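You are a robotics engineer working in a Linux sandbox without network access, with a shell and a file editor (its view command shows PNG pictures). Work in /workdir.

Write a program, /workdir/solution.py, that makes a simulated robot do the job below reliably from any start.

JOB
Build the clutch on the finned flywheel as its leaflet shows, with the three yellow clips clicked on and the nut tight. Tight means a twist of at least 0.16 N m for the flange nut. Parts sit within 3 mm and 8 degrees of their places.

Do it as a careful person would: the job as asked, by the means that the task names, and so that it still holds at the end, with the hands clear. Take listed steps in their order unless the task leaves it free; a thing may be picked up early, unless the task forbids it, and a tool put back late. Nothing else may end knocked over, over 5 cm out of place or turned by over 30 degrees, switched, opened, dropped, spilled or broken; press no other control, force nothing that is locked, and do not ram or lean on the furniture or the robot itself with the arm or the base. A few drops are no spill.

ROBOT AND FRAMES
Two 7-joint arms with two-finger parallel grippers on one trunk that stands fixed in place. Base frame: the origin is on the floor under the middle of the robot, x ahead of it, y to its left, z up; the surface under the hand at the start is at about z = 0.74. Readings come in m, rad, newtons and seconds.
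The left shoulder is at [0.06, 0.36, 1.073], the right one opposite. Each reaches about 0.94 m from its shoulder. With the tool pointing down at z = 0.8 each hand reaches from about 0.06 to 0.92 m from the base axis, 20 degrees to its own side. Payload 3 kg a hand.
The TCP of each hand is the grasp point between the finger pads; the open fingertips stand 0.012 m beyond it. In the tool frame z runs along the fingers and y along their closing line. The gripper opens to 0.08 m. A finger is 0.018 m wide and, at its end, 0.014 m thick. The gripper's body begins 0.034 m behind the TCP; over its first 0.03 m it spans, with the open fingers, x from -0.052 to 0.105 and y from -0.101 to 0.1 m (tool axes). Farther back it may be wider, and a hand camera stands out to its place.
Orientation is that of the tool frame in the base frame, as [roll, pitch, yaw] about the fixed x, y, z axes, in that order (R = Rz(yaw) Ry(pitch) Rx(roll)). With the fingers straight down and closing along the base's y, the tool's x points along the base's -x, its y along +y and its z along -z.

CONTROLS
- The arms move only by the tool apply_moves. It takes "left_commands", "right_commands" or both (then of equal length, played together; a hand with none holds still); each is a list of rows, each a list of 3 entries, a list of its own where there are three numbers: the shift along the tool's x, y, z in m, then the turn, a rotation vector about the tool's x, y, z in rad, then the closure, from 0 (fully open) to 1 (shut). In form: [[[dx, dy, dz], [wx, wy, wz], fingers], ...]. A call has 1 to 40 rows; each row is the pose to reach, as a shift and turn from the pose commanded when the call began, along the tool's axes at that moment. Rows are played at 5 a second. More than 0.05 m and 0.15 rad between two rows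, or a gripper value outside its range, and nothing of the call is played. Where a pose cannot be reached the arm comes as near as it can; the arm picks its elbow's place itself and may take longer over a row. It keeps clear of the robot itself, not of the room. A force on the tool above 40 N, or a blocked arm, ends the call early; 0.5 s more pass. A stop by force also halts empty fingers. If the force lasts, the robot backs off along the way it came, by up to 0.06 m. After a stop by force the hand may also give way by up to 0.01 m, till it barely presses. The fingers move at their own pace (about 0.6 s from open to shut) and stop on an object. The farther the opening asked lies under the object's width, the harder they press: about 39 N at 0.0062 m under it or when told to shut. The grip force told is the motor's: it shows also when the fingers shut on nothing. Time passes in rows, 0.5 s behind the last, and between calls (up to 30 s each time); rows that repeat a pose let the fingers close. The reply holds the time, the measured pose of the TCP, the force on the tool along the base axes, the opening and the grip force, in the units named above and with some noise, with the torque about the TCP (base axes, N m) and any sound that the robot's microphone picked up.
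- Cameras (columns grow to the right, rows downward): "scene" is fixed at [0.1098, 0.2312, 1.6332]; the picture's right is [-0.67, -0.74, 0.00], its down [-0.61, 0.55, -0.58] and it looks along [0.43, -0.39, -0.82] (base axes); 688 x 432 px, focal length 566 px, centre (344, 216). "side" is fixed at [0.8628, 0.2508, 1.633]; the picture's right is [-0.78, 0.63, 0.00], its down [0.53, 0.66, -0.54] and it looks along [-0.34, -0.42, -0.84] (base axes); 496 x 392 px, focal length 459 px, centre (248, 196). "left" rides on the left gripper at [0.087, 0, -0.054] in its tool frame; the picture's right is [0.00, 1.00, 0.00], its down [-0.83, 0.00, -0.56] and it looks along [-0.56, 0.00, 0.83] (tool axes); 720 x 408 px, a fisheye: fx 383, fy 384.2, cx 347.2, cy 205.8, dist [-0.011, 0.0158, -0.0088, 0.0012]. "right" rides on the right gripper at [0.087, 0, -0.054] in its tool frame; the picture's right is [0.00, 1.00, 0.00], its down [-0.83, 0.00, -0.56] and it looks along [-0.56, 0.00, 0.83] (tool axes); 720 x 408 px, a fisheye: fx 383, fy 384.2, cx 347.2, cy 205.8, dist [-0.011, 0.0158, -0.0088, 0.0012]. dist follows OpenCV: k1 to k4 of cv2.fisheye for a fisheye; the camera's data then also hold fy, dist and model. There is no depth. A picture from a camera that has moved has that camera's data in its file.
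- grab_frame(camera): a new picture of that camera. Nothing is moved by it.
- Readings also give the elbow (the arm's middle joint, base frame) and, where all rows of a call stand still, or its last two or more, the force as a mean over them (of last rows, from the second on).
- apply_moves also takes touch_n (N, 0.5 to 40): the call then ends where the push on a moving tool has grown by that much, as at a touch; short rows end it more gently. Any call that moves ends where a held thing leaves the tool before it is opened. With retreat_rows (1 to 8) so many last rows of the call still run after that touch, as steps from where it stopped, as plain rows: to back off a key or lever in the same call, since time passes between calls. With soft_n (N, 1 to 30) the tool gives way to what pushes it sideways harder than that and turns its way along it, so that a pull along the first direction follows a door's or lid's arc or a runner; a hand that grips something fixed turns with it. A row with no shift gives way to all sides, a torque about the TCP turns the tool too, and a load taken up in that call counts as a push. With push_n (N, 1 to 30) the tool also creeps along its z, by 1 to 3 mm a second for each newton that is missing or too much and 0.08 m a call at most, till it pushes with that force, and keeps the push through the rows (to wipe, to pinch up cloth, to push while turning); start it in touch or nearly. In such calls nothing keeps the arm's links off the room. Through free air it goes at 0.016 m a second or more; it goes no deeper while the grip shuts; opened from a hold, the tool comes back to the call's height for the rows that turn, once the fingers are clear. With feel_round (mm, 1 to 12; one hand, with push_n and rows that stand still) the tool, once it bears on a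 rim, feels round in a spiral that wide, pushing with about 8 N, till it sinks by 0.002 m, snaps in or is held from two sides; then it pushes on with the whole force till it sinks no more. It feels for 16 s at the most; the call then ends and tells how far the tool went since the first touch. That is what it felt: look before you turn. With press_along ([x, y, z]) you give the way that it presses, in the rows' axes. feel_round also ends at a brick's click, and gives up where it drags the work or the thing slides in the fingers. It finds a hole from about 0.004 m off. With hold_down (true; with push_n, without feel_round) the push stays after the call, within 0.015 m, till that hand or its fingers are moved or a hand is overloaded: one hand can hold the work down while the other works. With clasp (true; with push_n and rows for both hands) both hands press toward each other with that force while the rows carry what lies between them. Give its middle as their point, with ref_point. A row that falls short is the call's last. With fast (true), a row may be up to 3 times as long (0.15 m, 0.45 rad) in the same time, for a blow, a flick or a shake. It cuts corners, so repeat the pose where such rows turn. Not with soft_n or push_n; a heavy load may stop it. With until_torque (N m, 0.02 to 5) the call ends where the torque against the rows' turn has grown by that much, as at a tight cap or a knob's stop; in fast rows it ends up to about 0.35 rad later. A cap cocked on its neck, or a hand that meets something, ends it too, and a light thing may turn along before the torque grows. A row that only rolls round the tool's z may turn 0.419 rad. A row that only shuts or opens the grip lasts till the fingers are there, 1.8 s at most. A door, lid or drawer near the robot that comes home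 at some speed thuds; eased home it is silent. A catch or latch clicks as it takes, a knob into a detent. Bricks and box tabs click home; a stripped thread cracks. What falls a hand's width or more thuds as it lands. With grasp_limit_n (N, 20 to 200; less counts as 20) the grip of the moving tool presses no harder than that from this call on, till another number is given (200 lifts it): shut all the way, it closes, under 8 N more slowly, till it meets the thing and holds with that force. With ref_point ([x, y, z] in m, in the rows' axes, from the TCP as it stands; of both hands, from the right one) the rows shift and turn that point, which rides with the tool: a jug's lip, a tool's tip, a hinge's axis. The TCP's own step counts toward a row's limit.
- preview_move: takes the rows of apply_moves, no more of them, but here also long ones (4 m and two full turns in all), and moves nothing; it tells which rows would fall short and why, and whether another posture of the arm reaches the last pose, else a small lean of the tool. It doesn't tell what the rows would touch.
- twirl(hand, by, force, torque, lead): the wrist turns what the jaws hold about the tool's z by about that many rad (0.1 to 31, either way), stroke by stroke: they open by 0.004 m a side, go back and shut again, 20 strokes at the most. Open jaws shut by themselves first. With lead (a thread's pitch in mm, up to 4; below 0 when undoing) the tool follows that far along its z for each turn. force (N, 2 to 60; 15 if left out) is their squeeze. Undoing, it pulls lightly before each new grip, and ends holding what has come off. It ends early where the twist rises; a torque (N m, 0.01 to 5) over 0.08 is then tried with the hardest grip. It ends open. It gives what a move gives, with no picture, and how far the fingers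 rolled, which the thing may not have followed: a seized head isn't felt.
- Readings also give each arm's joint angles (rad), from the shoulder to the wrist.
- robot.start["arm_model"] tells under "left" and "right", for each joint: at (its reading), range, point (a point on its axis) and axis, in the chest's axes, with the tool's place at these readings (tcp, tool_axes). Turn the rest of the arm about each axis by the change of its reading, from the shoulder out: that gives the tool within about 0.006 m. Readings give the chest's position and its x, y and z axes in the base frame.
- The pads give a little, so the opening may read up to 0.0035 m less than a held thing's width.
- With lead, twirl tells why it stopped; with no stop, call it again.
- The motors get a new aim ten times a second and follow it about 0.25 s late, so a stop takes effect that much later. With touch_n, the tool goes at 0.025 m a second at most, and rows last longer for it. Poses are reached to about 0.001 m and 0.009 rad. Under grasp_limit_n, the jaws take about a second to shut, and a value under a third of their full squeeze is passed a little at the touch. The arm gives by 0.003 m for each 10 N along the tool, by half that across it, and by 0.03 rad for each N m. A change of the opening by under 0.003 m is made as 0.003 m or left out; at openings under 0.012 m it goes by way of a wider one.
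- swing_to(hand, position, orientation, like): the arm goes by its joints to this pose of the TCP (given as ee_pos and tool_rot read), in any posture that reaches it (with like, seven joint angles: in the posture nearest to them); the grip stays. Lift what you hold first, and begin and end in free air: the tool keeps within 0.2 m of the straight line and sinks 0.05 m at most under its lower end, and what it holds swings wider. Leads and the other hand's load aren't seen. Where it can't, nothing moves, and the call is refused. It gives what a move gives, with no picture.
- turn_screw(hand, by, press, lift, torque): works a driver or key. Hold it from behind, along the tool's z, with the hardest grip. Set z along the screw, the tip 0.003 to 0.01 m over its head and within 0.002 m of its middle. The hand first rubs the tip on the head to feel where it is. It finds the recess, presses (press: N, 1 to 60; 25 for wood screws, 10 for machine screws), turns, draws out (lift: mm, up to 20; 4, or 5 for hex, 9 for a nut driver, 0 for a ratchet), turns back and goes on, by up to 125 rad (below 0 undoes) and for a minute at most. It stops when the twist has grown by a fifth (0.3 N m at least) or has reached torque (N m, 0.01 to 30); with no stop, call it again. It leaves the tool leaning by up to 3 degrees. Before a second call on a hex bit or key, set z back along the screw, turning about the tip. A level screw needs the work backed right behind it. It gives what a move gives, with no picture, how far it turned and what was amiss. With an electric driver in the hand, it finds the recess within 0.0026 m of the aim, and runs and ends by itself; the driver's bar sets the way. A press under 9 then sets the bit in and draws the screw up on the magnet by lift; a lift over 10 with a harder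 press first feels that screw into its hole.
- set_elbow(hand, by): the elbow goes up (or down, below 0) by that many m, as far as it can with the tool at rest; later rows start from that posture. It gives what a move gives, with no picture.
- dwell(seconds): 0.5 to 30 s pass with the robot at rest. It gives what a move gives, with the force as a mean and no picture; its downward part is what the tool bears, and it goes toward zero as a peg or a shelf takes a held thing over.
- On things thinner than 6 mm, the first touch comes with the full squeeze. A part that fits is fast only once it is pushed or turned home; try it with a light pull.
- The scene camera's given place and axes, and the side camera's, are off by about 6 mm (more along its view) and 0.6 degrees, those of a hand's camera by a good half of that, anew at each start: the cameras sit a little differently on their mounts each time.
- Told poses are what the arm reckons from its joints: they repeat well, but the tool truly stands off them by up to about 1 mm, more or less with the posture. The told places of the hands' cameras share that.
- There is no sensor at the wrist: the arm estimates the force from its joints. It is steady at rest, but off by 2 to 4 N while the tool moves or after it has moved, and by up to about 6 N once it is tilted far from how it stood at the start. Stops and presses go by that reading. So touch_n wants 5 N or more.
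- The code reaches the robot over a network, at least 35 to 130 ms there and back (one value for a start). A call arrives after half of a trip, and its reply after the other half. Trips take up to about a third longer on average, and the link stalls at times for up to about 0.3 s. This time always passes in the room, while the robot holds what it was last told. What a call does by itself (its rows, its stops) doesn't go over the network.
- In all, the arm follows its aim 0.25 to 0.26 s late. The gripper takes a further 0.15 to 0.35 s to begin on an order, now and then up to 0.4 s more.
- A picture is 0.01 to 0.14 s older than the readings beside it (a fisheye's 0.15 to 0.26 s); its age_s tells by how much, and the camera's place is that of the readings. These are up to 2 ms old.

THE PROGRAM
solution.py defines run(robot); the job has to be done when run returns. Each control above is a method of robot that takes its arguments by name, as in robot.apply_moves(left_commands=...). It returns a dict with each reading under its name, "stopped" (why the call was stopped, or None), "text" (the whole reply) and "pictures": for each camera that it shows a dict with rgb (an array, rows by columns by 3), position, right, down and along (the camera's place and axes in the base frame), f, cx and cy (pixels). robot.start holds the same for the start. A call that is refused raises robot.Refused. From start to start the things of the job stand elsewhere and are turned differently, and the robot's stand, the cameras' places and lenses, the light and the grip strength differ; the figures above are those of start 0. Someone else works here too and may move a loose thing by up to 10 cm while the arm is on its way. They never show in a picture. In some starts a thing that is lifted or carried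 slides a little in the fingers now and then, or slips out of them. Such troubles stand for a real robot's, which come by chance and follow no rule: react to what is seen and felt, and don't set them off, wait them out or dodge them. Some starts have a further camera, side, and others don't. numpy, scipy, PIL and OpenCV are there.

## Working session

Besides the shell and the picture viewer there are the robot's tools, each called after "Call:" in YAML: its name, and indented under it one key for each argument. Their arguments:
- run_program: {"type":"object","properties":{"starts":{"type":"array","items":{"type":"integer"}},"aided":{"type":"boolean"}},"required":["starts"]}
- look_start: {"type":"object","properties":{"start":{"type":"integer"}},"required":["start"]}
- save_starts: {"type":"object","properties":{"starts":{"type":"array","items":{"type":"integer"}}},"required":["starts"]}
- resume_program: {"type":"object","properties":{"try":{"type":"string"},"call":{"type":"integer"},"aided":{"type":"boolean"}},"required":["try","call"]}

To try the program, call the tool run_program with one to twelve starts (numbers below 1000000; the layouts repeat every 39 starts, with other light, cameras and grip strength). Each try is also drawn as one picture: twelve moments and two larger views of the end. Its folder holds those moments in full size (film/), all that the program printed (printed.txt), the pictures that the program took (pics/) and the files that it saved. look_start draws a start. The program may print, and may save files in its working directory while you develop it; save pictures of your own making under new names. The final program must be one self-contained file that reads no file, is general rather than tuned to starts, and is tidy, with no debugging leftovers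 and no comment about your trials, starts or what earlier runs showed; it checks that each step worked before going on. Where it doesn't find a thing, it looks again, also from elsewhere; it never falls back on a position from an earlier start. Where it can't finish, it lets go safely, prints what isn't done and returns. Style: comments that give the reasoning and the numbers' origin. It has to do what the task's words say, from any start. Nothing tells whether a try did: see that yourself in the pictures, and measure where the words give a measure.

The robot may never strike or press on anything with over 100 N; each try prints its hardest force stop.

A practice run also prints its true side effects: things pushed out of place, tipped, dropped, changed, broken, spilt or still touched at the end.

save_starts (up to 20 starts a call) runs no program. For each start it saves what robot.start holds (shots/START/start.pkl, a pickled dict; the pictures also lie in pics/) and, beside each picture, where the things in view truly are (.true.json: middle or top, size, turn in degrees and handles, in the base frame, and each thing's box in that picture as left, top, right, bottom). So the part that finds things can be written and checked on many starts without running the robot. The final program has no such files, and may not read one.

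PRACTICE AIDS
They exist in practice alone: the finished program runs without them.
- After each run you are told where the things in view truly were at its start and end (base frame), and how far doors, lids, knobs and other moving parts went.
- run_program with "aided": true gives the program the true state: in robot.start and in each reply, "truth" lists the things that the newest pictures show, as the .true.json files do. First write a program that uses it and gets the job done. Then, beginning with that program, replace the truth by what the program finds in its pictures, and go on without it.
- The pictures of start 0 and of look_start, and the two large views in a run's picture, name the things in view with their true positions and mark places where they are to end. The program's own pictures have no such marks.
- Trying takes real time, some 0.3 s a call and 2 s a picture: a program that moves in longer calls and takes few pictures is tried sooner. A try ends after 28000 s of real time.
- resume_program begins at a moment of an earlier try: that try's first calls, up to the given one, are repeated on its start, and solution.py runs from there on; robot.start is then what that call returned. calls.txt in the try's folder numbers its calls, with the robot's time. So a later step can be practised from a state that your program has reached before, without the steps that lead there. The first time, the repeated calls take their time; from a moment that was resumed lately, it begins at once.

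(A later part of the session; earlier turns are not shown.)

Call:
run_program:
  starts: [242,243,244,245,246,247,248,249]

```text
start 242: the program ran to its end; ended at 1679 s after 1302 calls; force stops 0; side effects: none; picture: runs/077_start242/film.png
truly, at the start (base frame, m): finned flywheel middle [0.575, -0.166, 0.776], turned 106.0 degrees; copper shim middle [0.595, 0.036, 0.756], turned -90.0 degrees; clutch shoe middle [0.687, -0.193, 0.746], turned 105.0 degrees; copper shim middle [0.591, 0.004, 0.747], turned -90.0 degrees; clutch shoe middle [0.72, -0.006, 0.746], turned -174.0 degrees; copper shim middle [0.598, -0.056, 0.756], turned -89.0 degrees; clutch shoe middle [0.581, -0.355, 0.746], turned 72.0 degrees; bronze bush middle [0.724, -0.083, 0.756], turned 175.0 degrees; clutch drum middle [0.684, -0.448, 0.76], turned -41.0 degrees; pivot clip middle [0.734, -0.325, 0.744], turned 105.0 degrees; pivot clip middle [0.426, -0.397, 0.744], turned -108.0 degrees; pivot clip middle [0.644, -0.278, 0.744], turned 169.0 degrees; flange nut middle [0.728, -0.259, 0.747], turned 38.0 degrees; valve cap middle [0.595, 0.231, 0.751], turned -90.0 degrees
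truly, at the end (base frame, m): finned flywheel middle [0.586, -0.165, 0.776], turned 82.0 degrees; clutch shoe middle [0.587, -0.142, 0.768], turned 53.0 degrees; clutch shoe middle [0.606, -0.176, 0.768], turned -68.0 degrees; clutch shoe middle [0.567, -0.176, 0.768], turned 172.0 degrees; bronze bush middle [0.587, -0.165, 0.786], turned 132.0 degrees; clutch drum middle [0.587, -0.165, 0.782], turned -37.0 degrees; pivot clip middle [0.596, -0.188, 0.778], turned 145.0 degrees; flange nut middle [0.586, -0.165, 0.809], turned 118.0 degrees; valve cap middle [0.595, 0.375, 0.751], turned -90.0 degrees; valve cap middle [0.595, 0.303, 0.751], turned -90.0 degrees; valve cap middle [0.595, 0.231, 0.751], turned -90.0 degrees; sealing ring middle [0.68, 0.365, 0.757], turned -90.0 degrees; inlet strainer middle [0.68, 0.27, 0.766], turned -90.0 degrees
INJECT shim near 1.0 [ 549. -173.]
Setback 1: the shim has left the fingers.
INJECT bush near 5.7 [ 573. -172.]
Setback 2: the bush has left the fingers.
Setback 3: the bush has left the fingers.
INJECT nut rack [596. -24.]
Setback 4: the nut has left the fingers.
Putting it back, as the nut has slid in the fingers.
Setback 5: the nut has left the fingers.
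The clutch is built.

start 243: the program ran to its end; ended at 1199 s after 901 calls; force stops 0; side effects: none; picture: runs/077_start243/film.png
truly, at the start (base frame, m): finned flywheel middle [0.784, -0.006, 0.776], turned 155.0 degrees; copper shim middle [0.645, 0.086, 0.756], turned -90.0 degrees; clutch shoe middle [0.501, -0.026, 0.746], turned -177.0 degrees; copper shim middle [0.645, 0.04, 0.756], turned -90.0 degrees; clutch shoe middle [0.714, 0.198, 0.746], turned 178.0 degrees; copper shim middle [0.645, -0.006, 0.756], turned -90.0 degrees; clutch shoe middle [0.575, 0.118, 0.746], turned -118.0 degrees; bronze bush middle [0.751, -0.313, 0.756], turned -3.0 degrees; clutch drum middle [0.6, -0.371, 0.76], turned -106.0 degrees; pivot clip middle [0.81, -0.298, 0.744], turned 117.0 degrees; pivot clip middle [0.63, -0.157, 0.744], turned 58.0 degrees; pivot clip middle [0.514, -0.25, 0.744], turned -86.0 degrees; flange nut middle [0.629, -0.104, 0.747], turned 101.0 degrees; valve cap middle [0.645, 0.281, 0.751], turned -90.0 degrees; inlet strainer middle [0.73, 0.32, 0.766], turned -90.0 degrees; valve cap middle [0.645, 0.353, 0.751], turned -90.0 degrees
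truly, at the end (base frame, m): finned flywheel middle [0.74, -0.056, 0.776], turned 125.0 degrees; copper shim middle [0.762, -0.067, 0.761], turned -49.0 degrees; clutch shoe middle [0.725, -0.039, 0.768], turned 94.0 degrees; copper shim middle [0.719, -0.07, 0.761], turned -122.0 degrees; clutch shoe middle [0.761, -0.051, 0.768], turned -25.0 degrees; copper shim middle [0.738, -0.03, 0.761], turned -174.0 degrees; clutch shoe middle [0.733, -0.077, 0.768], turned -146.0 degrees; bronze bush middle [0.74, -0.056, 0.786], turned -32.0 degrees; clutch drum middle [0.74, -0.056, 0.782], turned -116.0 degrees; pivot clip middle [0.738, -0.03, 0.778], turned 45.0 degrees; pivot clip middle [0.719, -0.07, 0.778], turned 17.0 degrees; pivot clip middle [0.763, -0.067, 0.778], turned -103.0 degrees; flange nut middle [0.74, -0.056, 0.809], turned 45.0 degrees; valve cap middle [0.645, 0.353, 0.751], turned -90.0 degrees; valve cap middle [0.645, 0.425, 0.751], turned -90.0 degrees; valve cap middle [0.645, 0.281, 0.751], turned -90.0 degrees
INJECT shim rack [633.  62.]
Setback 1: the shim has left the fingers.
INJECT shim nut [621. -94.]
Setback 2: the shim has left the fingers.
Setback 3: the shoe is not where it was.
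INJECT nut flywheel [706. -67.]
Setback 4: the nut has left the fingers.
The clutch is built.

start 244: the program ran to its end; ended at 1743 s after 1298 calls; force stops 0; side effects: none; picture: runs/077_start244/film.png
truly, at the start (base frame, m): finned flywheel middle [0.643, -0.252, 0.776], turned -13.0 degrees; copper shim middle [0.595, -0.014, 0.756], turned -90.0 degrees; clutch shoe middle [0.435, -0.32, 0.746], turned -53.0 degrees; copper shim middle [0.6, -0.041, 0.747], turned -73.0 degrees; clutch shoe middle [0.718, -0.053, 0.746], turned 59.0 degrees; copper shim middle [0.59, -0.104, 0.756], turned -90.0 degrees; clutch shoe middle [0.451, 0.008, 0.746], turned 5.0 degrees; bronze bush middle [0.735, -0.354, 0.756], turned 70.0 degrees; clutch drum middle [0.688, -0.435, 0.76], turned 95.0 degrees; pivot clip middle [0.759, -0.453, 0.744], turned -111.0 degrees; pivot clip middle [0.532, -0.207, 0.744], turned 172.0 degrees; pivot clip middle [0.669, -0.56, 0.744], turned -108.0 degrees; flange nut middle [0.604, -0.36, 0.747], turned 65.0 degrees; valve cap middle [0.595, 0.181, 0.751], turned -90.0 degrees; valve cap middle [0.595, 0.253, 0.751], turned -90.0 degrees; inlet strainer middle [0.68, 0.22, 0.766], turned -90.0 degrees
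truly, at the end (base frame, m): finned flywheel middle [0.652, -0.231, 0.776], turned -49.0 degrees; clutch shoe middle [0.631, -0.239, 0.768], turned 162.0 degrees; clutch shoe middle [0.657, -0.208, 0.768], turned 40.0 degrees; clutch shoe middle [0.669, -0.246, 0.768], turned -79.0 degrees; bronze bush middle [0.652, -0.231, 0.786], turned -22.0 degrees; clutch drum middle [0.653, -0.231, 0.782], turned 69.0 degrees; flange nut middle [0.652, -0.231, 0.809], turned 115.0 degrees; valve cap middle [0.595, 0.325, 0.751], turned -90.0 degrees; valve cap middle [0.595, 0.253, 0.751], turned -90.0 degrees; valve cap middle [0.595, 0.181, 0.751], turned -90.0 degrees; sealing ring middle [0.68, 0.315, 0.757], turned -90.0 degrees; inlet strainer middle [0.68, 0.22, 0.766], turned -90.0 degrees
Setback 1: the shoe has left the fingers.
INJECT shoe flywheel [ 682. -254.]
Setback 2: the shoe has left the fingers.
Setback 3: a shoe was not to be seen on the table.
INJECT clip rack [597. -51.]
Setback 4: the clip has left the fingers.
INJECT bush flywheel [ 651. -262.]
Setback 5: the bush has left the fingers.
The clutch is built.

start 245: the program ran to its end; ended at 1175 s after 869 calls; force stops 0; side effects: none; picture: runs/077_start245/film.png
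truly, at the start (base frame, m): finned flywheel middle [0.719, -0.23, 0.776], turned 58.0 degrees; copper shim middle [0.644, 0.021, 0.747], turned -96.0 degrees; clutch shoe middle [0.544, -0.088, 0.746], turned 114.0 degrees; copper shim middle [0.645, -0.01, 0.756], turned -90.0 degrees; clutch shoe middle [0.59, -0.213, 0.746], turned -57.0 degrees; copper shim middle [0.645, -0.056, 0.756], turned -90.0 degrees; clutch shoe middle [0.76, -0.025, 0.746], turned 171.0 degrees; bronze bush middle [0.77, -0.089, 0.756], turned -82.0 degrees; clutch drum middle [0.707, -0.465, 0.76], turned 18.0 degrees; pivot clip middle [0.592, -0.154, 0.744], turned 3.0 degrees; pivot clip middle [0.621, -0.115, 0.744], turned 6.0 degrees; pivot clip middle [0.607, -0.469, 0.744], turned 155.0 degrees; flange nut middle [0.819, -0.343, 0.747], turned 72.0 degrees; valve cap middle [0.645, 0.231, 0.751], turned -90.0 degrees; valve cap middle [0.645, 0.303, 0.751], turned -90.0 degrees; inlet strainer middle [0.73, 0.27, 0.766], turned -90.0 degrees
truly, at the end (base frame, m): finned flywheel middle [0.728, -0.233, 0.776], turned 44.0 degrees; copper shim middle [0.72, -0.258, 0.761], turned -130.0 degrees; clutch shoe middle [0.705, -0.23, 0.768], turned 134.0 degrees; copper shim middle [0.753, -0.227, 0.761], turned -75.0 degrees; clutch shoe middle [0.736, -0.254, 0.768], turned -105.0 degrees; copper shim middle [0.71, -0.214, 0.761], turned -136.0 degrees; clutch shoe middle [0.742, -0.216, 0.768], turned 15.0 degrees; bronze bush middle [0.728, -0.233, 0.786], turned -100.0 degrees; clutch drum middle [0.729, -0.233, 0.782], turned -33.0 degrees; pivot clip middle [0.721, -0.257, 0.778], turned -14.0 degrees; pivot clip middle [0.71, -0.214, 0.778], turned 112.0 degrees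; pivot clip middle [0.753, -0.227, 0.778], turned -9.0 degrees; flange nut middle [0.728, -0.233, 0.809], turned -122.0 degrees; valve cap middle [0.645, 0.375, 0.751], turned -90.0 degrees; valve cap middle [0.645, 0.303, 0.751], turned -90.0 degrees; valve cap middle [0.645, 0.231, 0.751], turned -90.0 degrees
INJECT clip near 2.0 [ 698. -215.]
Setback 1: the clip has left the fingers.
INJECT drum flywheel [ 716. -296.]
Setback 2: the drum has left the fingers.
The clutch is built.

start 246: the program ran to its end; ended at 2002 s after 1521 calls; force stops 0; side effects: none; picture: runs/077_start246/film.png
truly, at the start (base frame, m): finned flywheel middle [0.679, -0.15, 0.776], turned 166.0 degrees; copper shim middle [0.645, 0.086, 0.756], turned -90.0 degrees; clutch shoe middle [0.517, -0.109, 0.746], turned -90.0 degrees; copper shim middle [0.645, 0.04, 0.756], turned -90.0 degrees; clutch shoe middle [0.798, 0.14, 0.746], turned 160.0 degrees; copper shim middle [0.645, -0.006, 0.756], turned -90.0 degrees; clutch shoe middle [0.532, -0.192, 0.746], turned 56.0 degrees; bronze bush middle [0.55, -0.357, 0.756], turned -169.0 degrees; clutch drum middle [0.772, -0.451, 0.76], turned -157.0 degrees; pivot clip middle [0.828, -0.172, 0.744], turned -15.0 degrees; pivot clip middle [0.744, -0.362, 0.744], turned 173.0 degrees; pivot clip middle [0.794, -0.009, 0.744], turned 45.0 degrees; flange nut middle [0.8, -0.235, 0.747], turned 149.0 degrees; valve cap middle [0.645, 0.281, 0.751], turned -90.0 degrees; valve cap middle [0.645, 0.353, 0.751], turned -90.0 degrees; inlet strainer middle [0.73, 0.32, 0.766], turned -90.0 degrees
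truly, at the end (base frame, m): finned flywheel middle [0.689, -0.148, 0.776], turned 108.0 degrees; copper shim middle [0.665, -0.155, 0.761], turned -52.0 degrees; clutch shoe middle [0.677, -0.166, 0.768], turned -161.0 degrees; copper shim middle [0.708, -0.164, 0.761], turned -133.0 degrees; clutch shoe middle [0.68, -0.126, 0.768], turned 76.0 degrees; copper shim middle [0.695, -0.123, 0.761], turned 167.0 degrees; clutch shoe middle [0.712, -0.149, 0.768], turned -44.0 degrees; bronze bush middle [0.689, -0.147, 0.786], turned -40.0 degrees; clutch drum middle [0.69, -0.147, 0.782], turned -133.0 degrees; pivot clip middle [0.665, -0.155, 0.778], turned 49.0 degrees; pivot clip middle [0.695, -0.123, 0.778], turned 132.0 degrees; pivot clip middle [0.708, -0.165, 0.778], turned -19.0 degrees; flange nut middle [0.689, -0.148, 0.809], turned 21.0 degrees; valve cap middle [0.645, 0.353, 0.751], turned -90.0 degrees; valve cap middle [0.645, 0.425, 0.751], turned -90.0 degrees; valve cap middle [0.645, 0.281, 0.751], turned -90.0 degrees
Setback 1: the shim has left the fingers.
Setback 2: the shoe has left the fingers.
Setback 3: the shoe has left the fingers.
INJECT clip rack [655.  -5.]
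Setback 4: the clip has left the fingers.
INJECT bush near 6.0 [ 679. -155.]
Setback 5: the bush has left the fingers.
INJECT nut flywheel [ 707. -168.]
Setback 6: the nut has left the fingers.
Setback 7: a nut was not to be seen on the table.
The clutch is built.

start 247: the program ran to its end; ended at 1889 s after 1361 calls; force stops 0; side effects: none; picture: runs/077_start247/film.png
truly, at the start (base frame, m): finned flywheel middle [0.487, -0.302, 0.776], turned -134.0 degrees; copper shim middle [0.645, 0.086, 0.756], turned -90.0 degrees; clutch shoe middle [0.817, 0.031, 0.746], turned -167.0 degrees; copper shim middle [0.645, 0.04, 0.756], turned -90.0 degrees; clutch shoe middle [0.582, 0.08, 0.746], turned -24.0 degrees; copper shim middle [0.65, 0.006, 0.751], turned -92.0 degrees; clutch shoe middle [0.747, 0.195, 0.746], turned 24.0 degrees; bronze bush middle [0.764, 0.093, 0.756], turned -61.0 degrees; clutch drum middle [0.528, -0.111, 0.76], turned -109.0 degrees; pivot clip middle [0.531, 0.007, 0.744], turned 125.0 degrees; pivot clip middle [0.844, -0.15, 0.744], turned 35.0 degrees; pivot clip middle [0.656, -0.466, 0.744], turned 61.0 degrees; flange nut middle [0.723, -0.273, 0.747], turned 40.0 degrees; valve cap middle [0.645, 0.281, 0.751], turned -90.0 degrees; inlet strainer middle [0.73, 0.32, 0.766], turned -90.0 degrees; valve cap middle [0.645, 0.353, 0.751], turned -90.0 degrees
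truly, at the end (base frame, m): finned flywheel middle [0.503, -0.302, 0.776], turned -168.0 degrees; copper shim middle [0.508, -0.327, 0.761], turned -166.0 degrees; clutch shoe middle [0.481, -0.31, 0.768], turned 164.0 degrees; copper shim middle [0.478, -0.294, 0.761], turned -107.0 degrees; clutch shoe middle [0.52, -0.317, 0.768], turned -76.0 degrees; copper shim middle [0.521, -0.285, 0.761], turned 147.0 degrees; clutch shoe middle [0.507, -0.28, 0.768], turned 40.0 degrees; bronze bush middle [0.502, -0.302, 0.786], turned 138.0 degrees; clutch drum middle [0.503, -0.302, 0.782], turned -169.0 degrees; pivot clip middle [0.478, -0.294, 0.778], turned 58.0 degrees; pivot clip middle [0.508, -0.327, 0.778], turned 71.0 degrees; pivot clip middle [0.521, -0.285, 0.778], turned 32.0 degrees; flange nut middle [0.503, -0.302, 0.809], turned -85.0 degrees; valve cap middle [0.645, 0.353, 0.751], turned -90.0 degrees; valve cap middle [0.645, 0.425, 0.751], turned -90.0 degrees; valve cap middle [0.645, 0.281, 0.751], turned -90.0 degrees
Setback 1: the shoe is not where it was.
INJECT clip near 2.0 [ 494. -273.]
Setback 2: the clip has left the fingers.
INJECT clip flywheel [ 509. -323.]
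Setback 3: the clip has left the fingers.
INJECT nut near 4.9 [ 492. -300.]
Setback 4: the nut has left the fingers.
Setback 5: a nut was not to be seen on the table.
The clutch is built.

start 248: the program ran to its end; ended at 1291 s after 1003 calls; force stops 0; side effects: none; picture: runs/077_start248/film.png
truly, at the start (base frame, m): finned flywheel middle [0.548, -0.263, 0.776], turned 144.0 degrees; copper shim middle [0.645, -0.014, 0.756], turned -90.0 degrees; clutch shoe middle [0.467, -0.154, 0.746], turned 1.0 degrees; copper shim middle [0.645, -0.06, 0.756], turned -90.0 degrees; clutch shoe middle [0.666, -0.257, 0.746], turned 22.0 degrees; copper shim middle [0.645, -0.106, 0.756], turned -90.0 degrees; clutch shoe middle [0.695, -0.181, 0.746], turned -24.0 degrees; bronze bush middle [0.785, -0.202, 0.756], turned -95.0 degrees; clutch drum middle [0.538, -0.45, 0.76], turned 93.0 degrees; pivot clip middle [0.762, -0.311, 0.744], turned -107.0 degrees; pivot clip middle [0.846, -0.431, 0.744], turned 29.0 degrees; pivot clip middle [0.644, -0.325, 0.744], turned -103.0 degrees; flange nut middle [0.704, -0.069, 0.747], turned -58.0 degrees; valve cap middle [0.645, 0.181, 0.751], turned -90.0 degrees; valve cap middle [0.645, 0.253, 0.751], turned -90.0 degrees
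truly, at the end (base frame, m): finned flywheel middle [0.558, -0.266, 0.776], turned 124.0 degrees; copper shim middle [0.556, -0.24, 0.761], turned -176.0 degrees; clutch shoe middle [0.543, -0.248, 0.768], turned 94.0 degrees; copper shim middle [0.581, -0.277, 0.761], turned -116.0 degrees; clutch shoe middle [0.58, -0.261, 0.768], turned -26.0 degrees; copper shim middle [0.537, -0.279, 0.761], turned -31.0 degrees; clutch shoe middle [0.55, -0.287, 0.768], turned -145.0 degrees; bronze bush middle [0.558, -0.265, 0.786], turned -116.0 degrees; clutch drum middle [0.558, -0.265, 0.782], turned -2.0 degrees; pivot clip middle [0.537, -0.28, 0.778], turned -122.0 degrees; pivot clip middle [0.556, -0.24, 0.778], turned -14.0 degrees; pivot clip middle [0.581, -0.277, 0.778], turned -110.0 degrees; flange nut middle [0.558, -0.266, 0.809], turned 53.0 degrees; valve cap middle [0.645, 0.325, 0.751], turned -90.0 degrees; valve cap middle [0.645, 0.253, 0.751], turned -90.0 degrees; valve cap middle [0.645, 0.181, 0.751], turned -90.0 degrees
INJECT shoe nut [696. -84.]
Setback 1: the shoe has left the fingers.
Setback 2: the drum has left the fingers.
INJECT drum rack [653.  17.]
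Setback 3: the drum has left the fingers.
INJECT nut rack [633. -65.]
Setback 4: the nut has left the fingers.
The clutch is built.

start 249: the program ran to its end; ended at 1109 s after 944 calls; force stops 0; side effects: none; picture: runs/077_start249/film.png
truly, at the start (base frame, m): finned flywheel middle [0.459, -0.076, 0.776], turned -97.0 degrees; copper shim middle [0.595, 0.086, 0.756], turned -90.0 degrees; clutch shoe middle [0.504, 0.054, 0.746], turned 71.0 degrees; copper shim middle [0.595, 0.04, 0.756], turned -90.0 degrees; clutch shoe middle [0.717, 0.14, 0.746], turned -133.0 degrees; copper shim middle [0.595, -0.006, 0.756], turned -90.0 degrees; clutch shoe middle [0.564, 0.212, 0.746], turned 116.0 degrees; bronze bush middle [0.671, -0.351, 0.756], turned -73.0 degrees; clutch drum middle [0.497, -0.207, 0.76], turned -93.0 degrees; pivot clip middle [0.731, -0.184, 0.744], turned 63.0 degrees; pivot clip middle [0.62, -0.432, 0.744], turned -11.0 degrees; pivot clip middle [0.645, -0.192, 0.744], turned -133.0 degrees; flange nut middle [0.763, -0.096, 0.747], turned 84.0 degrees; valve cap middle [0.595, 0.281, 0.751], turned -90.0 degrees; valve cap middle [0.595, 0.353, 0.751], turned -90.0 degrees; inlet strainer middle [0.68, 0.32, 0.766], turned -90.0 degrees
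truly, at the end (base frame, m): finned flywheel middle [0.458, -0.076, 0.776], turned -97.0 degrees; copper shim middle [0.449, -0.052, 0.761], turned -157.0 degrees; clutch shoe middle [0.439, -0.065, 0.768], turned 113.0 degrees; copper shim middle [0.443, -0.096, 0.761], turned -38.0 degrees; clutch shoe middle [0.478, -0.065, 0.768], turned -7.0 degrees; copper shim middle [0.484, -0.079, 0.761], turned -97.0 degrees; clutch shoe middle [0.458, -0.099, 0.768], turned -129.0 degrees; bronze bush middle [0.459, -0.076, 0.786], turned -69.0 degrees; clutch drum middle [0.467, -0.104, 0.793], turned -104.0 degrees; pivot clip middle [0.449, -0.052, 0.778], turned 8.0 degrees; pivot clip middle [0.443, -0.096, 0.778], turned -124.0 degrees; flange nut middle [0.763, -0.096, 0.747], turned 84.0 degrees; valve cap middle [0.595, 0.353, 0.751], turned -90.0 degrees; valve cap middle [0.595, 0.425, 0.751], turned -90.0 degrees; valve cap middle [0.595, 0.281, 0.751], turned -90.0 degrees; inlet strainer middle [0.68, 0.32, 0.766], turned -90.0 degrees
INJECT shoe rack [618.  90.]
Setback 1: the shoe has left the fingers.
INJECT drum flywheel [ 465. -101.]
Setback 2: the drum has left the fingers.
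Setback 3: the flywheel is not to be seen.
Setback 4: the flywheel is not to be seen.
Setback 5: the flywheel is not to be seen.
Setback 6: the flywheel is not to be seen.
Setback 7: the flywheel is not to be seen.
Setback 8: the flywheel is not to be seen.
Setback 9: the flywheel is not to be seen.
Setback 10: the flywheel is not to be seen.
Setback 11: the flywheel is not to be seen.
Setback 12: the flywheel is not to be seen.
Given up, as the flywheel is not to be seen. Not done: 1 x drum, 1 x nut.
```

```bash
cd /workdir; grep -v "route ->\| \. [lr] " runs/077_start249/log.txt | grep -n -A40 "INJECT drum" | cut -c1-170; cat tmp/v.py; cat dev/replay.py
```

```text
414: 539   667   PRINT INJECT drum flywheel [ 465. -101.]
415- 542   672  PRINT Setback 2: the drum has left the fingers.
416- 543   673  prepare 
417- 543   673   survey {}
418- 548   680    look -> pic 124 yaw -0.01 lean 0.00
419- 551   682    look -> pic 125 yaw 0.00 lean -0.00
420- 554   685    look -> pic 126 yaw 0.00 lean -0.00
421- 557   688    look -> pic 127 yaw 0.00 lean -0.00
422- 562   696    look -> pic 128 yaw 0.00 lean 0.00
423- 565   699    look -> pic 129 yaw 0.00 lean 0.00
424- 568   702    look -> pic 130 yaw 0.00 lean 0.00
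425- 571   705    look -> pic 131 yaw 0.00 lean 0.00
426- 574   707    look -> pic 132 yaw 0.00 lean -0.00
427- 577   711    look -> pic 133 yaw 0.00 lean 0.00
428- 580   713    look -> pic 134 yaw 0.00 lean 0.00
429- 583   716    look -> pic 135 yaw 0.00 lean 0.00
430- 583   716  PRINT Setback 3: the flywheel is not to be seen.
431- 583   716  prepare 
432- 583   716   survey {}
433- 588   723    look -> pic 136 yaw 0.00 lean 0.00
434- 591   726    look -> pic 137 yaw 0.00 lean -0.00
435- 594   729    look -> pic 138 yaw 0.00 lean -0.00
436- 597   732    look -> pic 139 yaw 0.00 lean -0.00
437- 602   738    look -> pic 140 yaw 0.00 lean 0.00
438- 605   742    look -> pic 141 yaw 0.00 lean 0.00
439- 608   744    look -> pic 142 yaw 0.00 lean 0.00
440- 611   747    look -> pic 143 yaw 0.00 lean 0.00
441- 614   750    look -> pic 144 yaw 0.00 lean -0.00
442- 617   753    look -> pic 145 yaw 0.00 lean 0.00
443- 620   756    look -> pic 146 yaw 0.00 lean 0.00
444- 623   759    look -> pic 147 yaw 0.00 lean 0.00
445- 623   759  PRINT Setback 4: the flywheel is not to be seen.
446- 623   759  prepare 
447- 623   759   survey {}
448- 628   766    look -> pic 148 yaw 0.00 lean 0.00
449- 631   768    look -> pic 149 yaw 0.00 lean -0.00
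450- 634   771    look -> pic 150 yaw 0.00 lean -0.00
451- 637   774    look -> pic 151 yaw 0.00 lean -0.00
452- 642   781    look -> pic 152 yaw 0.00 lean 0.00
453- 645   784    look -> pic 153 yaw 0.00 lean 0.00
454- 648   787    look -> pic 154 yaw 0.00 lean 0.00
exec(open('/workdir/dev/replay.py').read())
run=sys.argv[1]; pics=[int(x) for x in sys.argv[2:]]
vs=run_views('runs/'+run,pics)
dev_sheet('tmp/v.png',[dev_draw(v,[],sc=1,tag=v.name) for v in vs],2)
exec(open('/workdir/dev/load.py').read())
SH={s.name:s for s in (FLYWHEEL,SHIM,SHOE,CLIP,BUSH,DRUM,NUT,RACK)}
_P=lambda p: Pose(p[0],np.array(p[1]))
def run_views(run,pics):
    """views with the state the program had when it took them"""
    rows={d['pic']:d for d in map(json.loads,open(run+'/views.jsonl'))}
    pngs=[p for p in sorted(glob.glob(run+'/pics/*.png'),key=lambda p:int(os.path.basename(p).split('_')[0])) if not os.path.basename(p).startswith('000_')]
    out=[]
    for n in (pics if pics is not None else rows):
        d=rows[n]; h=FakeHand(d); h.mount=_P(d['mount']); h.pose=_P(d['pose']); h.wood=d['wood'] and complex(*d['wood'])
        v=View(h,read_pic(pngs[n-1])); v.d=d; v.name=str(n)
        v.seated=[(SH[s],_P(p)) for s,p in d['seated']]; v.fw=d['fw'] and _P(d['fw']); v.loose=[Part(SH[s],_P(p)) for s,p in d['loose']]
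        v.load=d['load'] and (SH[d['load'][0]],v.tool@_P(d['load'][1])); v.rack=d['rack'] and Part(RACK,_P(d['rack'])); out.append(v)
    return out
```

```bash
cd /workdir && cat src/30_vision.py
```

```text
# ---------------------------------------------------------------------------
# Pictures
# ---------------------------------------------------------------------------

TIP = 12 * MM           # the fingertips stand this far beyond the TCP
WIDE = 80 * MM
UPRIGHT = 0.25          # a part that is tilted by more has fallen over, or leans on something


def box(xs, ys, zs):
    """The corners, in m, of a box that is given in mm."""
    return np.array([(x, y, z) for x in xs for y in ys for z in zs], float) * MM


def camera_pose(picture):
    axes = np.array([picture["right"], picture["down"], picture["along"]]).T
    return Pose(picture["position"], Rotation.from_matrix(axes).as_matrix())


class View:
    """One picture of a hand's fisheye camera."""

    def __init__(self, hand, picture):
        self.hand, self.tool, self.opening = hand, hand.pose, hand.opening
        self.focal = np.array([picture["f"], picture.get("fy", picture["f"])])
        self.centre = np.array([picture["cx"], picture["cy"]])
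        self.dist = np.append(np.asarray(picture["dist"])[::-1], 1.0)
        # In logarithms an edge is as strong in shade as in light; the 12 grey
        # levels that are added keep the grain of black areas from counting.
        smooth = cv2.GaussianBlur(picture["rgb"].astype(np.float32), (0, 0), 0.7)
        self.image = np.log(smooth + 12)
        tone = np.log(cv2.GaussianBlur(smooth, (0, 0), 0.7) + 3)
        self.chroma = tone[..., :2] - tone[..., 1:]     # red over green, and green over blue
        # Pixels that may be measured: all but the border and the fingers, whose pads and roots are boxes in mm.
        self.clear = np.zeros(smooth.shape[:2], np.uint8)
        self.clear[3:-3, 3:-3] = 1
        half = self.opening / 2 / MM
        for s in (1, -1):
            pad = box((-9, 9), (s * half, s * (half + 14)), (-7, 11))
            root = box((-11, 11), (s * (half + 14), s * (half + 27)), (-27,))
            self.cover(self.tool(pad))
            self.cover(self.tool(np.vstack([box((-9, 9), (s * (half + 6), s * (half + 15)), (-6,)), root])))

    @property
    def camera(self):
        return self.tool @ self.hand.mount

    def project(self, points):
        """Pixels of points in the base frame, by OpenCV's fisheye model."""
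        q = self.camera.inverse()(points)
        r = np.hypot(q[..., 0], q[..., 1]) + 1e-12
        angle = np.arctan2(r, q[..., 2])
        return q[..., :2] * (angle * np.polyval(self.dist, angle ** 2) / r)[..., None] * self.focal + self.centre

    def cover(self, points):
        """Leave out of all measurements what lies behind these points, with 2 pixels for the blur."""
        hull = cv2.convexHull(np.round(self.project(points)).astype(np.int32))
        cv2.fillConvexPoly(self.clear, hull, 0)
        cv2.polylines(self.clear, [hull], True, 0, 5)

    @staticmethod
    def sample(image, pixels, smooth=cv2.INTER_LINEAR):
        grid = np.atleast_2d(pixels[..., 0]), np.atleast_2d(pixels[..., 1])
        values = cv2.remap(image, *(g.astype(np.float32) for g in grid), smooth)
        return values.reshape(pixels.shape[:-1] + image.shape[2:])

    def shows(self, pixels):
        return self.sample(self.clear, pixels, cv2.INTER_NEAREST) > 0

    def colour(self, pixels=None):
        """The chroma at these pixels, or at all, as one complex number.

        A camera's cast adds the same to every chroma, so it is taken out by comparing with the table's.
        """
        chroma = self.chroma if pixels is None else self.sample(self.chroma, pixels)
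        return 1 + (chroma @ (1, 1j) - self.hand.wood) / WOOD_CHROMA

    def tinted(self, pixels, colour):
        """Whether the pixels are of this colour. Shade deepens a strong one, which does not count against it."""
        (tint, leeway), seen = colour, self.colour(pixels)
        if abs(tint) > 1.5:
            seen /= np.maximum(abs(seen / tint), 1)
        return self.shows(pixels) & (abs(seen - tint) < leeway)

    def wooden(self, pixels):
        return self.tinted(pixels, WOOD) | self.tinted(pixels, SHADED_WOOD)

    def misses(self, edges, reach):
        """Look across each edge for its image, up to reach pixels either way.

        Returns how far off it lies (NaN where there is none), and by how many
        pixels a shift of the point along the base axes would close that gap.
        """
        points = edges[:, :3]
        pixels = self.project(points)
        slope = np.stack([self.project(points + 1e-5 * e) - pixels for e in np.eye(3)], axis=2) / 1e-5
        along = np.einsum("nij,nj->ni", slope, edges[:, 3:])
        along /= np.linalg.norm(along, axis=1, keepdims=True) + 1e-9
        across = along[:, ::-1] * (1, -1)
        steps = np.arange(-reach - 1, reach + 1.1, 0.5)
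        track = pixels[:, None] + steps[:, None] * across[:, None]
        # Three tracks side by side calm the grain.
        profile = sum(self.sample(self.image, track + s * along[:, None], cv2.INTER_CUBIC) for s in (-1, 0, 1)) / 3
        grey = np.exp(profile)
        change = np.linalg.norm(grey[:, 2:] - grey[:, :-2], axis=2) / grey.mean(axis=(1, 2))[:, None]
        before, here, after = change[:, :-2], change[:, 1:-1], change[:, 2:]
        steps = steps[2:-2]
        # Of several edges take a strong and near one; 0.05 is twice the grain.
        merit = np.where((here >= before) & (here > after) & (here > 0.05),
                         np.minimum(here, 0.3) * np.exp(-(steps / reach) ** 2), 0)
        best = np.arange(len(points)), merit.argmax(axis=1)
        # A parabola through the peak places it to a fraction of a pixel.
        bend = before[best] - 2 * here[best] + after[best]
        gap = steps[best[1]] + 0.25 * (before[best] - after[best]) / np.minimum(bend, -1e-9)
        return np.where(merit[best] > 0, gap, np.nan), np.einsum("ni,nij->nj", across, slope)


def corners(shape, pose):
    """For each cylinder of a part, the points round its two rims."""
    rim = np.array([heading(a) for a in np.arange(24) * TURN / 24])
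    return [pose(np.vstack([rim * radius + (x, y, z) for z in (low, high)]))
            for x, y, radius, low, high in shape.solids]


def visible_edges(view, shape, pose, behind=None, every=False):
    """The part's edges that this picture can show, in the base frame.

    behind is another (shape, pose) that may hide some of them.
    """
    eye = pose.inverse()(view.camera.pos)
    edges = shape.edges(eye, every or pose.tilt > UPRIGHT)
    edges = moved(edges[~hidden(edges[:, :3], eye, shape.solids)], pose)
    if behind:
        back = behind[1].inverse()
        edges = edges[~hidden(back(edges[:, :3]), back(view.camera.pos), behind[0].solids)]
    return edges[view.shows(view.project(edges[:, :3]))] if len(edges) else edges


def solve(rows, gaps, prior, reach):
    """Least squares in which stray edges count little; unknowns are in units of their spread."""
    step = np.zeros(len(prior))
    for scale in (reach, reach / 2, max(reach / 4, 0.5), max(reach / 4, 0.5)):
        # Neighbouring points of an edge err alike, so each counts as good to 1 px.
        weight = 1 / (1 + ((gaps - rows @ step) / scale) ** 2)
        step = np.linalg.solve(rows.T @ (rows * weight[:, None]) + np.eye(len(prior)),
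                               rows.T @ (gaps * weight) - prior)
    return step


def spread(shift, height=0.0, tilt=0.0, turn=0.0):
    """How far a pose may be off, in mm and rad, as a matrix in the base axes."""
    return np.diag([shift * MM, shift * MM, height * MM, tilt, tilt, turn])


def hits(views, shape, pose, behind=None, every=False):
    """For each point on the part's edges, whether the pictures show it within a pixel of its place."""
    return np.concatenate([[]] + [abs(view.misses(edges, 2)[0]) < 1 for view in views
                                  if len(edges := visible_edges(view, shape, pose, behind, every))])


def match(views, shape, pose, behind=None):
    """The share of the edges that are where they should be; it takes 15 points for a full score."""
    found = hits(views, shape, pose, behind)
    return found.sum() / max(len(found), 15)


def likeliest(views, shape, poses, behind=None):
    return max(poses, key=lambda pose: match(views, shape, pose, behind), default=None)


def evidence(views, shape, pose):
    """Edges found less edges missed. Of two attitudes with one outline, it favours that which explains the holes."""
    return np.sum(2 * hits(views, shape, pose, every=True) - 1)


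def fit(views, shape, pose, doubt, reaches=(5, 3, 2, 2), behind=None):
    """Move a part's pose, within the doubt (see spread), till its edges lie on those pictured.

    reaches says for each round how many pixels away an edge is still looked for.
    """
    total = np.zeros(6)
    for reach in reaches:
        rows, gaps = [np.zeros((0, 6))], [np.zeros(0)]
        for view in views:
            edges = visible_edges(view, shape, pose, behind)
            if len(edges):
                gap, pull = view.misses(edges, reach)
                found = ~np.isnan(gap)
                rows.append(np.c_[pull, np.cross(edges[:, :3] - pose.pos, pull)][found] @ doubt)
                gaps.append(gap[found])
        step = solve(np.vstack(rows), np.concatenate(gaps), total, reach)
        total += step
        pose = pose.nudged(doubt @ step)
    return pose


def refit(view, shape, pose, doubt, way):
    """Fit a part that is probably still at this pose, but may have moved by some mm along this way.

    Another place has to match clearly better, since one edge of a part may pass for the next.
    """
    poses = [fit([view], shape, Pose(pose.pos + slide * MM * way, pose.axes), doubt) for slide in (0, -3, 3, -6, 6)]
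    return max(poses, key=lambda p: match([view], shape, p) + 0.12 * (p is poses[0]))


def search(view, shape, centre, half, step, most=8, slant=np.eye(3)):
    """Poses of a part within half of centre, as (score, pose), best first. It lies level, or slants as these axes do.

    The picture is redrawn as seen from above at the height of the part's top
    face, where that face has the same outline wherever it lies. Edges are
    compared by direction alone, as glare can make a dark part a bright one.
    """
    size = fft.next_fast_len(int(2 * (half + shape.radius) / step) + 4)
    offsets = (np.arange(size) - size // 2) * step
    (x, y), plane = np.meshgrid(offsets, offsets, indexing="ij"), Pose(centre, slant)
    pixels = view.project(plane(np.stack([x, y, np.full_like(x, shape.face[0, 2])], axis=-1)))
    above = cv2.GaussianBlur(view.sample(view.image, pixels), (0, 0), 0.8)
    slope = cv2.Sobel(above, -1, 0, 1, scale=1 / 8) + 1j * cv2.Sobel(above, -1, 1, 0, scale=1 / 8)
    field = (slope ** 2).sum(axis=2)      # squaring makes opposite directions equal
    # Any edge well above the grain, 0.04, counts alike.
    field *= ndimage.binary_erosion(view.shows(pixels), iterations=2) / (abs(field) + 0.04 ** 2)
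    spectrum = fft.fft2(field.astype(np.complex64))
    # From one turn to the next, the part's rim moves by 2.5 steps, which the blur bridges.
    turns = max(1, int(shape.period * shape.radius / (2.5 * step)))
    best, best_yaw = np.zeros((size, size)), np.zeros((size, size))
    for yaw in np.arange(turns) * shape.period / turns:
        edges = moved(shape.face - np.r_[shape.middle, 0, 0, 0], Pose.flat((0, 0, 0), yaw))
        pattern = np.zeros((size, size), np.complex64)
        np.add.at(pattern, tuple(np.round(edges[:, :2].T / step).astype(int)), -(edges[:, 3] + 1j * edges[:, 4]) ** 2)
        score = fft.ifft2(spectrum * fft.fft2(pattern).conj()).real / len(edges)
        best_yaw[score > best] = yaw
        best = np.maximum(best, score)
    best[np.maximum(abs(x), abs(y)) > half] = 0
    # The score is about the share of the outline that shows; a quarter makes a place worth a fit.
    peaks = np.argwhere((best > 0.25) & (best == ndimage.maximum_filter(best, int(shape.radius / step) | 1)))
    peaks = sorted(map(tuple, peaks), key=lambda p: -best[p])[:most]
    return [(best[p], plane @ Pose.flat((x[p], y[p], 0), best_yaw[p]) @ Pose(-shape.middle)) for p in peaks]


def turn_to_match(views, shape, pose):
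    """Try a round part's turn in steps of 2 degrees, for its pins or holes."""
    return likeliest(views, shape, [Pose.flat(pose.pos, yaw) for yaw in np.arange(0, shape.period, np.radians(2))])


def pad_edges(view):
    """Straight edges of the black finger pads: a target fixed to the tool (mm, as pictured).

    They run so that the pad lies on the same side of each.
    """
    half, edges = view.opening / 2 / MM, []
    for s in (1, -1):
        ends = [[(9, s * (half + 2), 9.4), (9, s * (half + 9.5), 9.4)],
                [(9, s * (half + 9.15), 9), (9, s * (half + 9.15), -5)],
                [(-9, s * (half + 8), -5.45), (-9, s * (half + 1), -5.45)]]
        edges += [line(*pair[::s], count=7) for pair in ends]
    return moved(np.vstack(edges), view.tool)


def find_pads(hand, view):
    """First correction of a camera's place: of all shifts up to 13 mm, the one that fits the pads.

    That is four times its usual error. A shift scores by how much darker it is just inside the edges than outside.
    """
    edges = pad_edges(view)
    along = view.project(edges[:, :3] + 1e-4 * edges[:, 3:]) - view.project(edges[:, :3])
    inward = along[:, ::-1] * (-1, 1) / np.linalg.norm(along, axis=1, keepdims=True)
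    steps = np.arange(-13, 13.1, 0.5) * MM
    shifts = np.stack(np.meshgrid(steps, steps, steps[::2]), axis=-1).reshape(-1, 3)
    grey, scores = view.image.mean(axis=2), []
    for some in np.array_split(shifts, 16):
        pixels = view.project(edges[:, :3] - (some @ view.camera.axes.T)[:, None])
        darker = view.sample(grey, pixels - 2 * inward) - view.sample(grey, pixels + 2 * inward)
        scores.append((np.clip(darker, -0.2, 0.4) * (pixels[..., 1] < len(grey) - 3)).sum(axis=1))
    hand.mount = hand.mount @ Pose(shifts[np.concatenate(scores).argmax()])
    calibrate(hand, [view], reaches=(3, 2, 2))


def calibrate(hand, views, shape=None, pose=None, reaches=(6, 4, 3, 2, 2)):
    """Correct the place of a hand's camera on its mount.

    The finger pads fix it near the TCP. A part that was pictured from several
    sides also fixes its aim; that part's pose is found along with it.
    """
    # The unknowns are the mount, the part's pose and a shift for each picture. The mount is off by some 3 mm
    # and 0.35 degrees; told poses, by 0.2 mm between nearby postures.
    scale = np.r_[[3 * MM] * 3, [0.006] * 3, np.diag(spread(10, 3, 0, 0.1)), [0.2 * MM] * 3 * len(views)]
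    total = np.zeros(len(scale))
    total[:6] = np.r_[hand.mount.pos - hand.told_mount.pos,
                      Rotation.from_matrix(hand.mount.axes @ hand.told_mount.axes.T).as_rotvec()] / scale[:6]
    for reach in reaches:
        rows, gaps = [], []
        for i, view in enumerate(views):
            own = slice(12 + 3 * i, 15 + 3 * i)
            targets = [(pad_edges(view), None)]
            if shape:
                here = Pose(pose.pos + (total * scale)[own], pose.axes)
                targets.append((visible_edges(view, shape, here), here))
            for edges, here in targets:
                if not len(edges):
                    continue
                gap, pull = view.misses(edges, reach)
                row = np.zeros((len(gap), len(scale)))
                row[:, :3] = -pull @ view.tool.axes
                row[:, 3:6] = -np.cross(edges[:, :3] - view.camera.pos, pull) @ view.tool.axes
                if here:
                    row[:, 6:12] = np.c_[pull, np.cross(edges[:, :3] - here.pos, pull)]
                    row[:, own] = pull
                rows.append(row[~np.isnan(gap)] * scale)
                gaps.append(gap[~np.isnan(gap)])
        step = solve(np.vstack(rows), np.concatenate(gaps), total, reach)
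        total += step
        hand.mount = hand.mount.nudged((step * scale)[:6])
        if shape:
            pose = pose.nudged((step * scale)[6:12])
    return pose
```

```bash
cd /workdir && python3 tmp/v.py 077_start249 124 128 134 135 && cat src/20_shapes.py | sed -n 90,222p
```

```text
        self.skin, self.colour, self.under = skin[:, :3], colour, list(under)
        self.solids = np.array(solids, float) * MM
        self.height = self.solids[:, 4].max()
        self.middle = np.append(self.solids[:, :2].mean(axis=0), 0.0)
        self.radius = max(apart(s, self.middle) + s[2] for s in self.solids)

    def edges(self, eye, every=False):
        """The edges for an eye at this place in the part's frame; with every, those underneath too."""
        return np.vstack(self.sides(eye) + self.under * bool(every))


def hidden(points, eye, solids):
    """Which of the points lie behind one of the cylinders."""
    ray = eye - points
    x, y, radius, low, high = solids.T[:, :, None]
    rise = np.where(abs(ray[:, 2]) < 1e-6, 1e-6, ray[:, 2])
    # The stretch of each ray that lies between a cylinder's ends, and how near it comes to the axis there.
    ends = np.sort([(low - points[:, 2]) / rise, (high - 0.3 * MM - points[:, 2]) / rise], axis=0)
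    first, last = np.maximum(ends[0], 0), np.minimum(ends[1], 1)
    dx, dy = x - points[:, 0], y - points[:, 1]
    s = (dx * ray[:, 0] + dy * ray[:, 1]) / (ray[:, 0] ** 2 + ray[:, 1] ** 2 + 1e-12)
    s = np.clip(s, first, last)
    miss = np.hypot(dx - s * ray[:, 0], dy - s * ray[:, 1])
    # The 0.3 mm keep a cylinder from hiding its own outline.
    return ((first < last) & (miss < radius - 0.3 * MM)).any(axis=0)


PIVOTS = [RING * heading(a)[:2] for a in THIRDS]
GUIDES = [RING * heading(a + GUIDE)[:2] for a in THIRDS]


def disc_sides(eye):
    return [far(eye, 50.5, 19.6, half=2.0), near(eye, 50.9, 18.9, half=1.0), near(eye, 51, 4.0, half=0.8)]


def flywheel_sides(eye):
    edges = disc_sides(eye) + [near(eye, 12.8, DISC_TOP), far(eye, 12.85, 29.55),
                               flanks(eye, 5.85, 36, 59, count=9), flanks(eye, 3.95, 63, 71)]
    for pivot, guide in zip(PIVOTS, GUIDES):
        edges += [flanks(eye, 3.9, 21, 38, pivot, 8), far(eye, 2.6, PIVOT_TOP, pivot, 1.0)[::2],
                  flanks(eye, 1.85, 23, 30, guide, 3)]
    return edges


# What shows of the flywheel whatever is on it: its rim, beside a bulk as large as the drum.
DISC = Shape("flywheel", [arc(50, 19.8)], disc_sides,
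             [(0, 0, 50.8, 0, 19.0), (0, 0, 41, 20, 46)], arc(46, DISC_TOP), GREY)
FLYWHEEL = Shape(
    "flywheel", [DISC.face], flywheel_sides,
    [(0, 0, 50.8, 0, 19.0), (0, 0, 12.7, 20, 30), (0, 0, 5.9, 30, SHAFT_TOP), (0, 0, 4, 60, STUD_TOP)]
    + [(*p, 3.9, 20, 38.5) for p in PIVOTS] + [(*g, 1.9, 20, 31) for g in GUIDES],
    DISC.skin, GREY, TURN / 3)

SHIM_THICK = 1.5
SHIM = Shape(
    "shim", [arc(8.4, SHIM_THICK), arc(4.4, SHIM_THICK)],
    lambda eye: [far(eye, 8.4, SHIM_THICK, half=1.9), near(eye, 4.55, SHIM_THICK, half=1.7)],
    [(0, 0, 8.4, 0, SHIM_THICK)], arc(6.4, SHIM_THICK), COPPER)

# The shims lie on the ribs of a wooden rack, or have slid off them. Its x axis runs along it.
RIBS, RIB_TOP, RACK_TOP = (-46, 0, 46), 15.0, 6.0
RACK_FACE = [polygon([(x - 5, -13), (x + 5, -13), (x + 5, 13), (x - 5, 13)], RIB_TOP) for x in RIBS]
RACK = Shape(
    "rack", RACK_FACE,
    lambda eye: RACK_FACE + [line((-60, s * 13, RACK_TOP), (60, s * 13, RACK_TOP), 24) for s in (1, -1)]
    + [line((s * 60, -13, RACK_TOP), (s * 60, 13, RACK_TOP), 8) for s in (1, -1)],
    [(x, y, 5, RACK_TOP, RIB_TOP) for x in RIBS for y in (-9, 0, 9)]
    + [(x, 0, 13, 0, RACK_TOP) for x in range(-48, 49, 12)],
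    line((-60, 0, RACK_TOP), (60, 0, RACK_TOP), 24), (1.2, 0.5), np.pi)

# A shoe's origin is the centre of its curve, which comes to lie on the shaft.
SHOE_TOP = 11.8
SHOE_TURN = 0.558       # the direction square to its length
# Its two holes, the pivot's boss, the inner curve, the outer one with its lining, the blunt end, the white arrow.
SHOE_FACE = [
    arc(4.3, SHOE_TOP, at=PIVOTS[0]), arc(2.85, SHOE_TOP, at=GUIDES[0]),
    arc(8.55, SHOE_TOP, -3.0, 0.0, PIVOTS[0]), arc(16.4, SHOE_TOP, 0.05, 1.45),
    arc(34.0, SHOE_TOP - 0.2, 0.0, 1.45), arc(36.3, SHOE_TOP - 0.3, 0.3, 1.45),
    line((*17 * heading(1.53)[:2], SHOE_TOP), (*34 * heading(1.53)[:2], SHOE_TOP), 8),
    polygon([(25.1, 14.3), (19.0, 10.8), (15.5, 20.3)], SHOE_TOP, 4)]
SHOE = Shape(
    "shoe", SHOE_FACE, lambda eye: SHOE_FACE,
    [(*PIVOTS[0], 8.4, 0, SHOE_TOP)]
    + [(*26.4 * heading(a)[:2], 9.7, 0, SHOE_TOP) for a in (0.35, 0.65, 0.95, 1.25)],
    arc(30.5, SHOE_TOP, 0.2, 1.4), GREY, TURN, [edges * (1, 1, 0, 1, 1, 1) for edges in SHOE_FACE[:-1]])

# A clip is a cap that is open at its lower end.
CLIP_TOP = 8.7
CLIP_FLIPPED = Pose(CLIP_TOP * MM * UP, spin((np.pi, 0, 0)))
CLIP = Shape(
    "clip", [arc(6.7, CLIP_TOP)],
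    lambda eye: [far(eye, 6.55, 8.5, half=1.3), near(eye, 6.85, 0), flanks(eye, 6.85, 0, 8, count=4)],
    [(0, 0, 6.85, 0, CLIP_TOP)], arc(4, CLIP_TOP), YELLOW, under=[arc(6.85, 0), arc(6.55, 8.5), arc(4.1, 0)])

# The bush stands on its wider end.
BUSH_FLANGE, BUSH_TOP = 13.8, 32.0
BUSH = Shape(
    "bush", [arc(9.8, BUSH_TOP), arc(6.45, BUSH_TOP)],
    lambda eye: [far(eye, 9.5, BUSH_TOP), near(eye, 6.45, BUSH_TOP, half=1.5),
                 flanks(eye, 10.45, 15, 30, count=7), flanks(eye, 13.85, 0, 12), near(eye, 13.85, 0)],
    [(0, 0, 13.85, 0, BUSH_FLANGE), (0, 0, 10.45, BUSH_FLANGE, BUSH_TOP)], arc(8.2, BUSH_TOP), BRONZE,
    under=[arc(13.85, 0), arc(6.45, 0), arc(13.85, BUSH_FLANGE), arc(9.8, BUSH_TOP)])

# The drum stands on its open side; its web has six holes round the hub.
DRUM_WEB, DRUM_TOP = 23.7, 39.1
DRUM_HOLES = [arc(5.4, DRUM_WEB, at=27.8 * heading(a), count=10) for a in np.arange(6) * TURN / 6]
DRUM = Shape(
    "drum", [arc(41.2, DRUM_WEB)] + DRUM_HOLES,
    lambda eye: [far(eye, 41.2, DRUM_WEB, half=1.8), near(eye, 41.3, 0.3, half=1.0), arc(16.8, DRUM_TOP),
                 near(eye, 11.2, DRUM_TOP, half=1.5)] + DRUM_HOLES,
    [(0, 0, 41.2, 0, DRUM_WEB), (0, 0, 16.8, DRUM_WEB, DRUM_TOP)], arc(37, DRUM_WEB), GREY, TURN / 6)

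# The nut's x axis is square to a pair of its flats, 19 mm apart.
NUT_TOP = 14.0
NUT_FACE = [polygon([11.0 * heading((k + 0.5) * TURN / 6) for k in range(6)], NUT_TOP), arc(4.2, NUT_TOP)]
NUT = Shape(
    "nut", NUT_FACE,
    lambda eye: NUT_FACE + [arc(13.45, 2.6)],
    [(0, 0, 13.4, 0, 2.6), (0, 0, 10.4, 2.6, NUT_TOP)], arc(7, NUT_TOP), GREY, TURN / 6,
    [arc(13.45, 0), arc(4.2, 0)])


def assembly(seated, pending=None):
    """The flywheel with these (shape, seat) pairs on it, as one shape. A pending one only hides things."""
    def sides(eye):
        return flywheel_sides(eye) + [moved(shape.edges(seat.inverse()(eye)), seat) for shape, seat in seated]

    solids = [FLYWHEEL.solids] + [
        np.c_[seat(shape.solids[:, :3] * (1, 1, 0))[:, :2], shape.solids[:, 2], shape.solids[:, 3:] + seat.pos[2]]
        for shape, seat in seated + [pending] * bool(pending)]
    whole = Shape("flywheel", [DISC.face], sides, np.vstack(solids) / MM, DISC.skin, GREY, TURN / 3)
    whole.middle, whole.radius = DISC.middle, DISC.radius
    return whole
```

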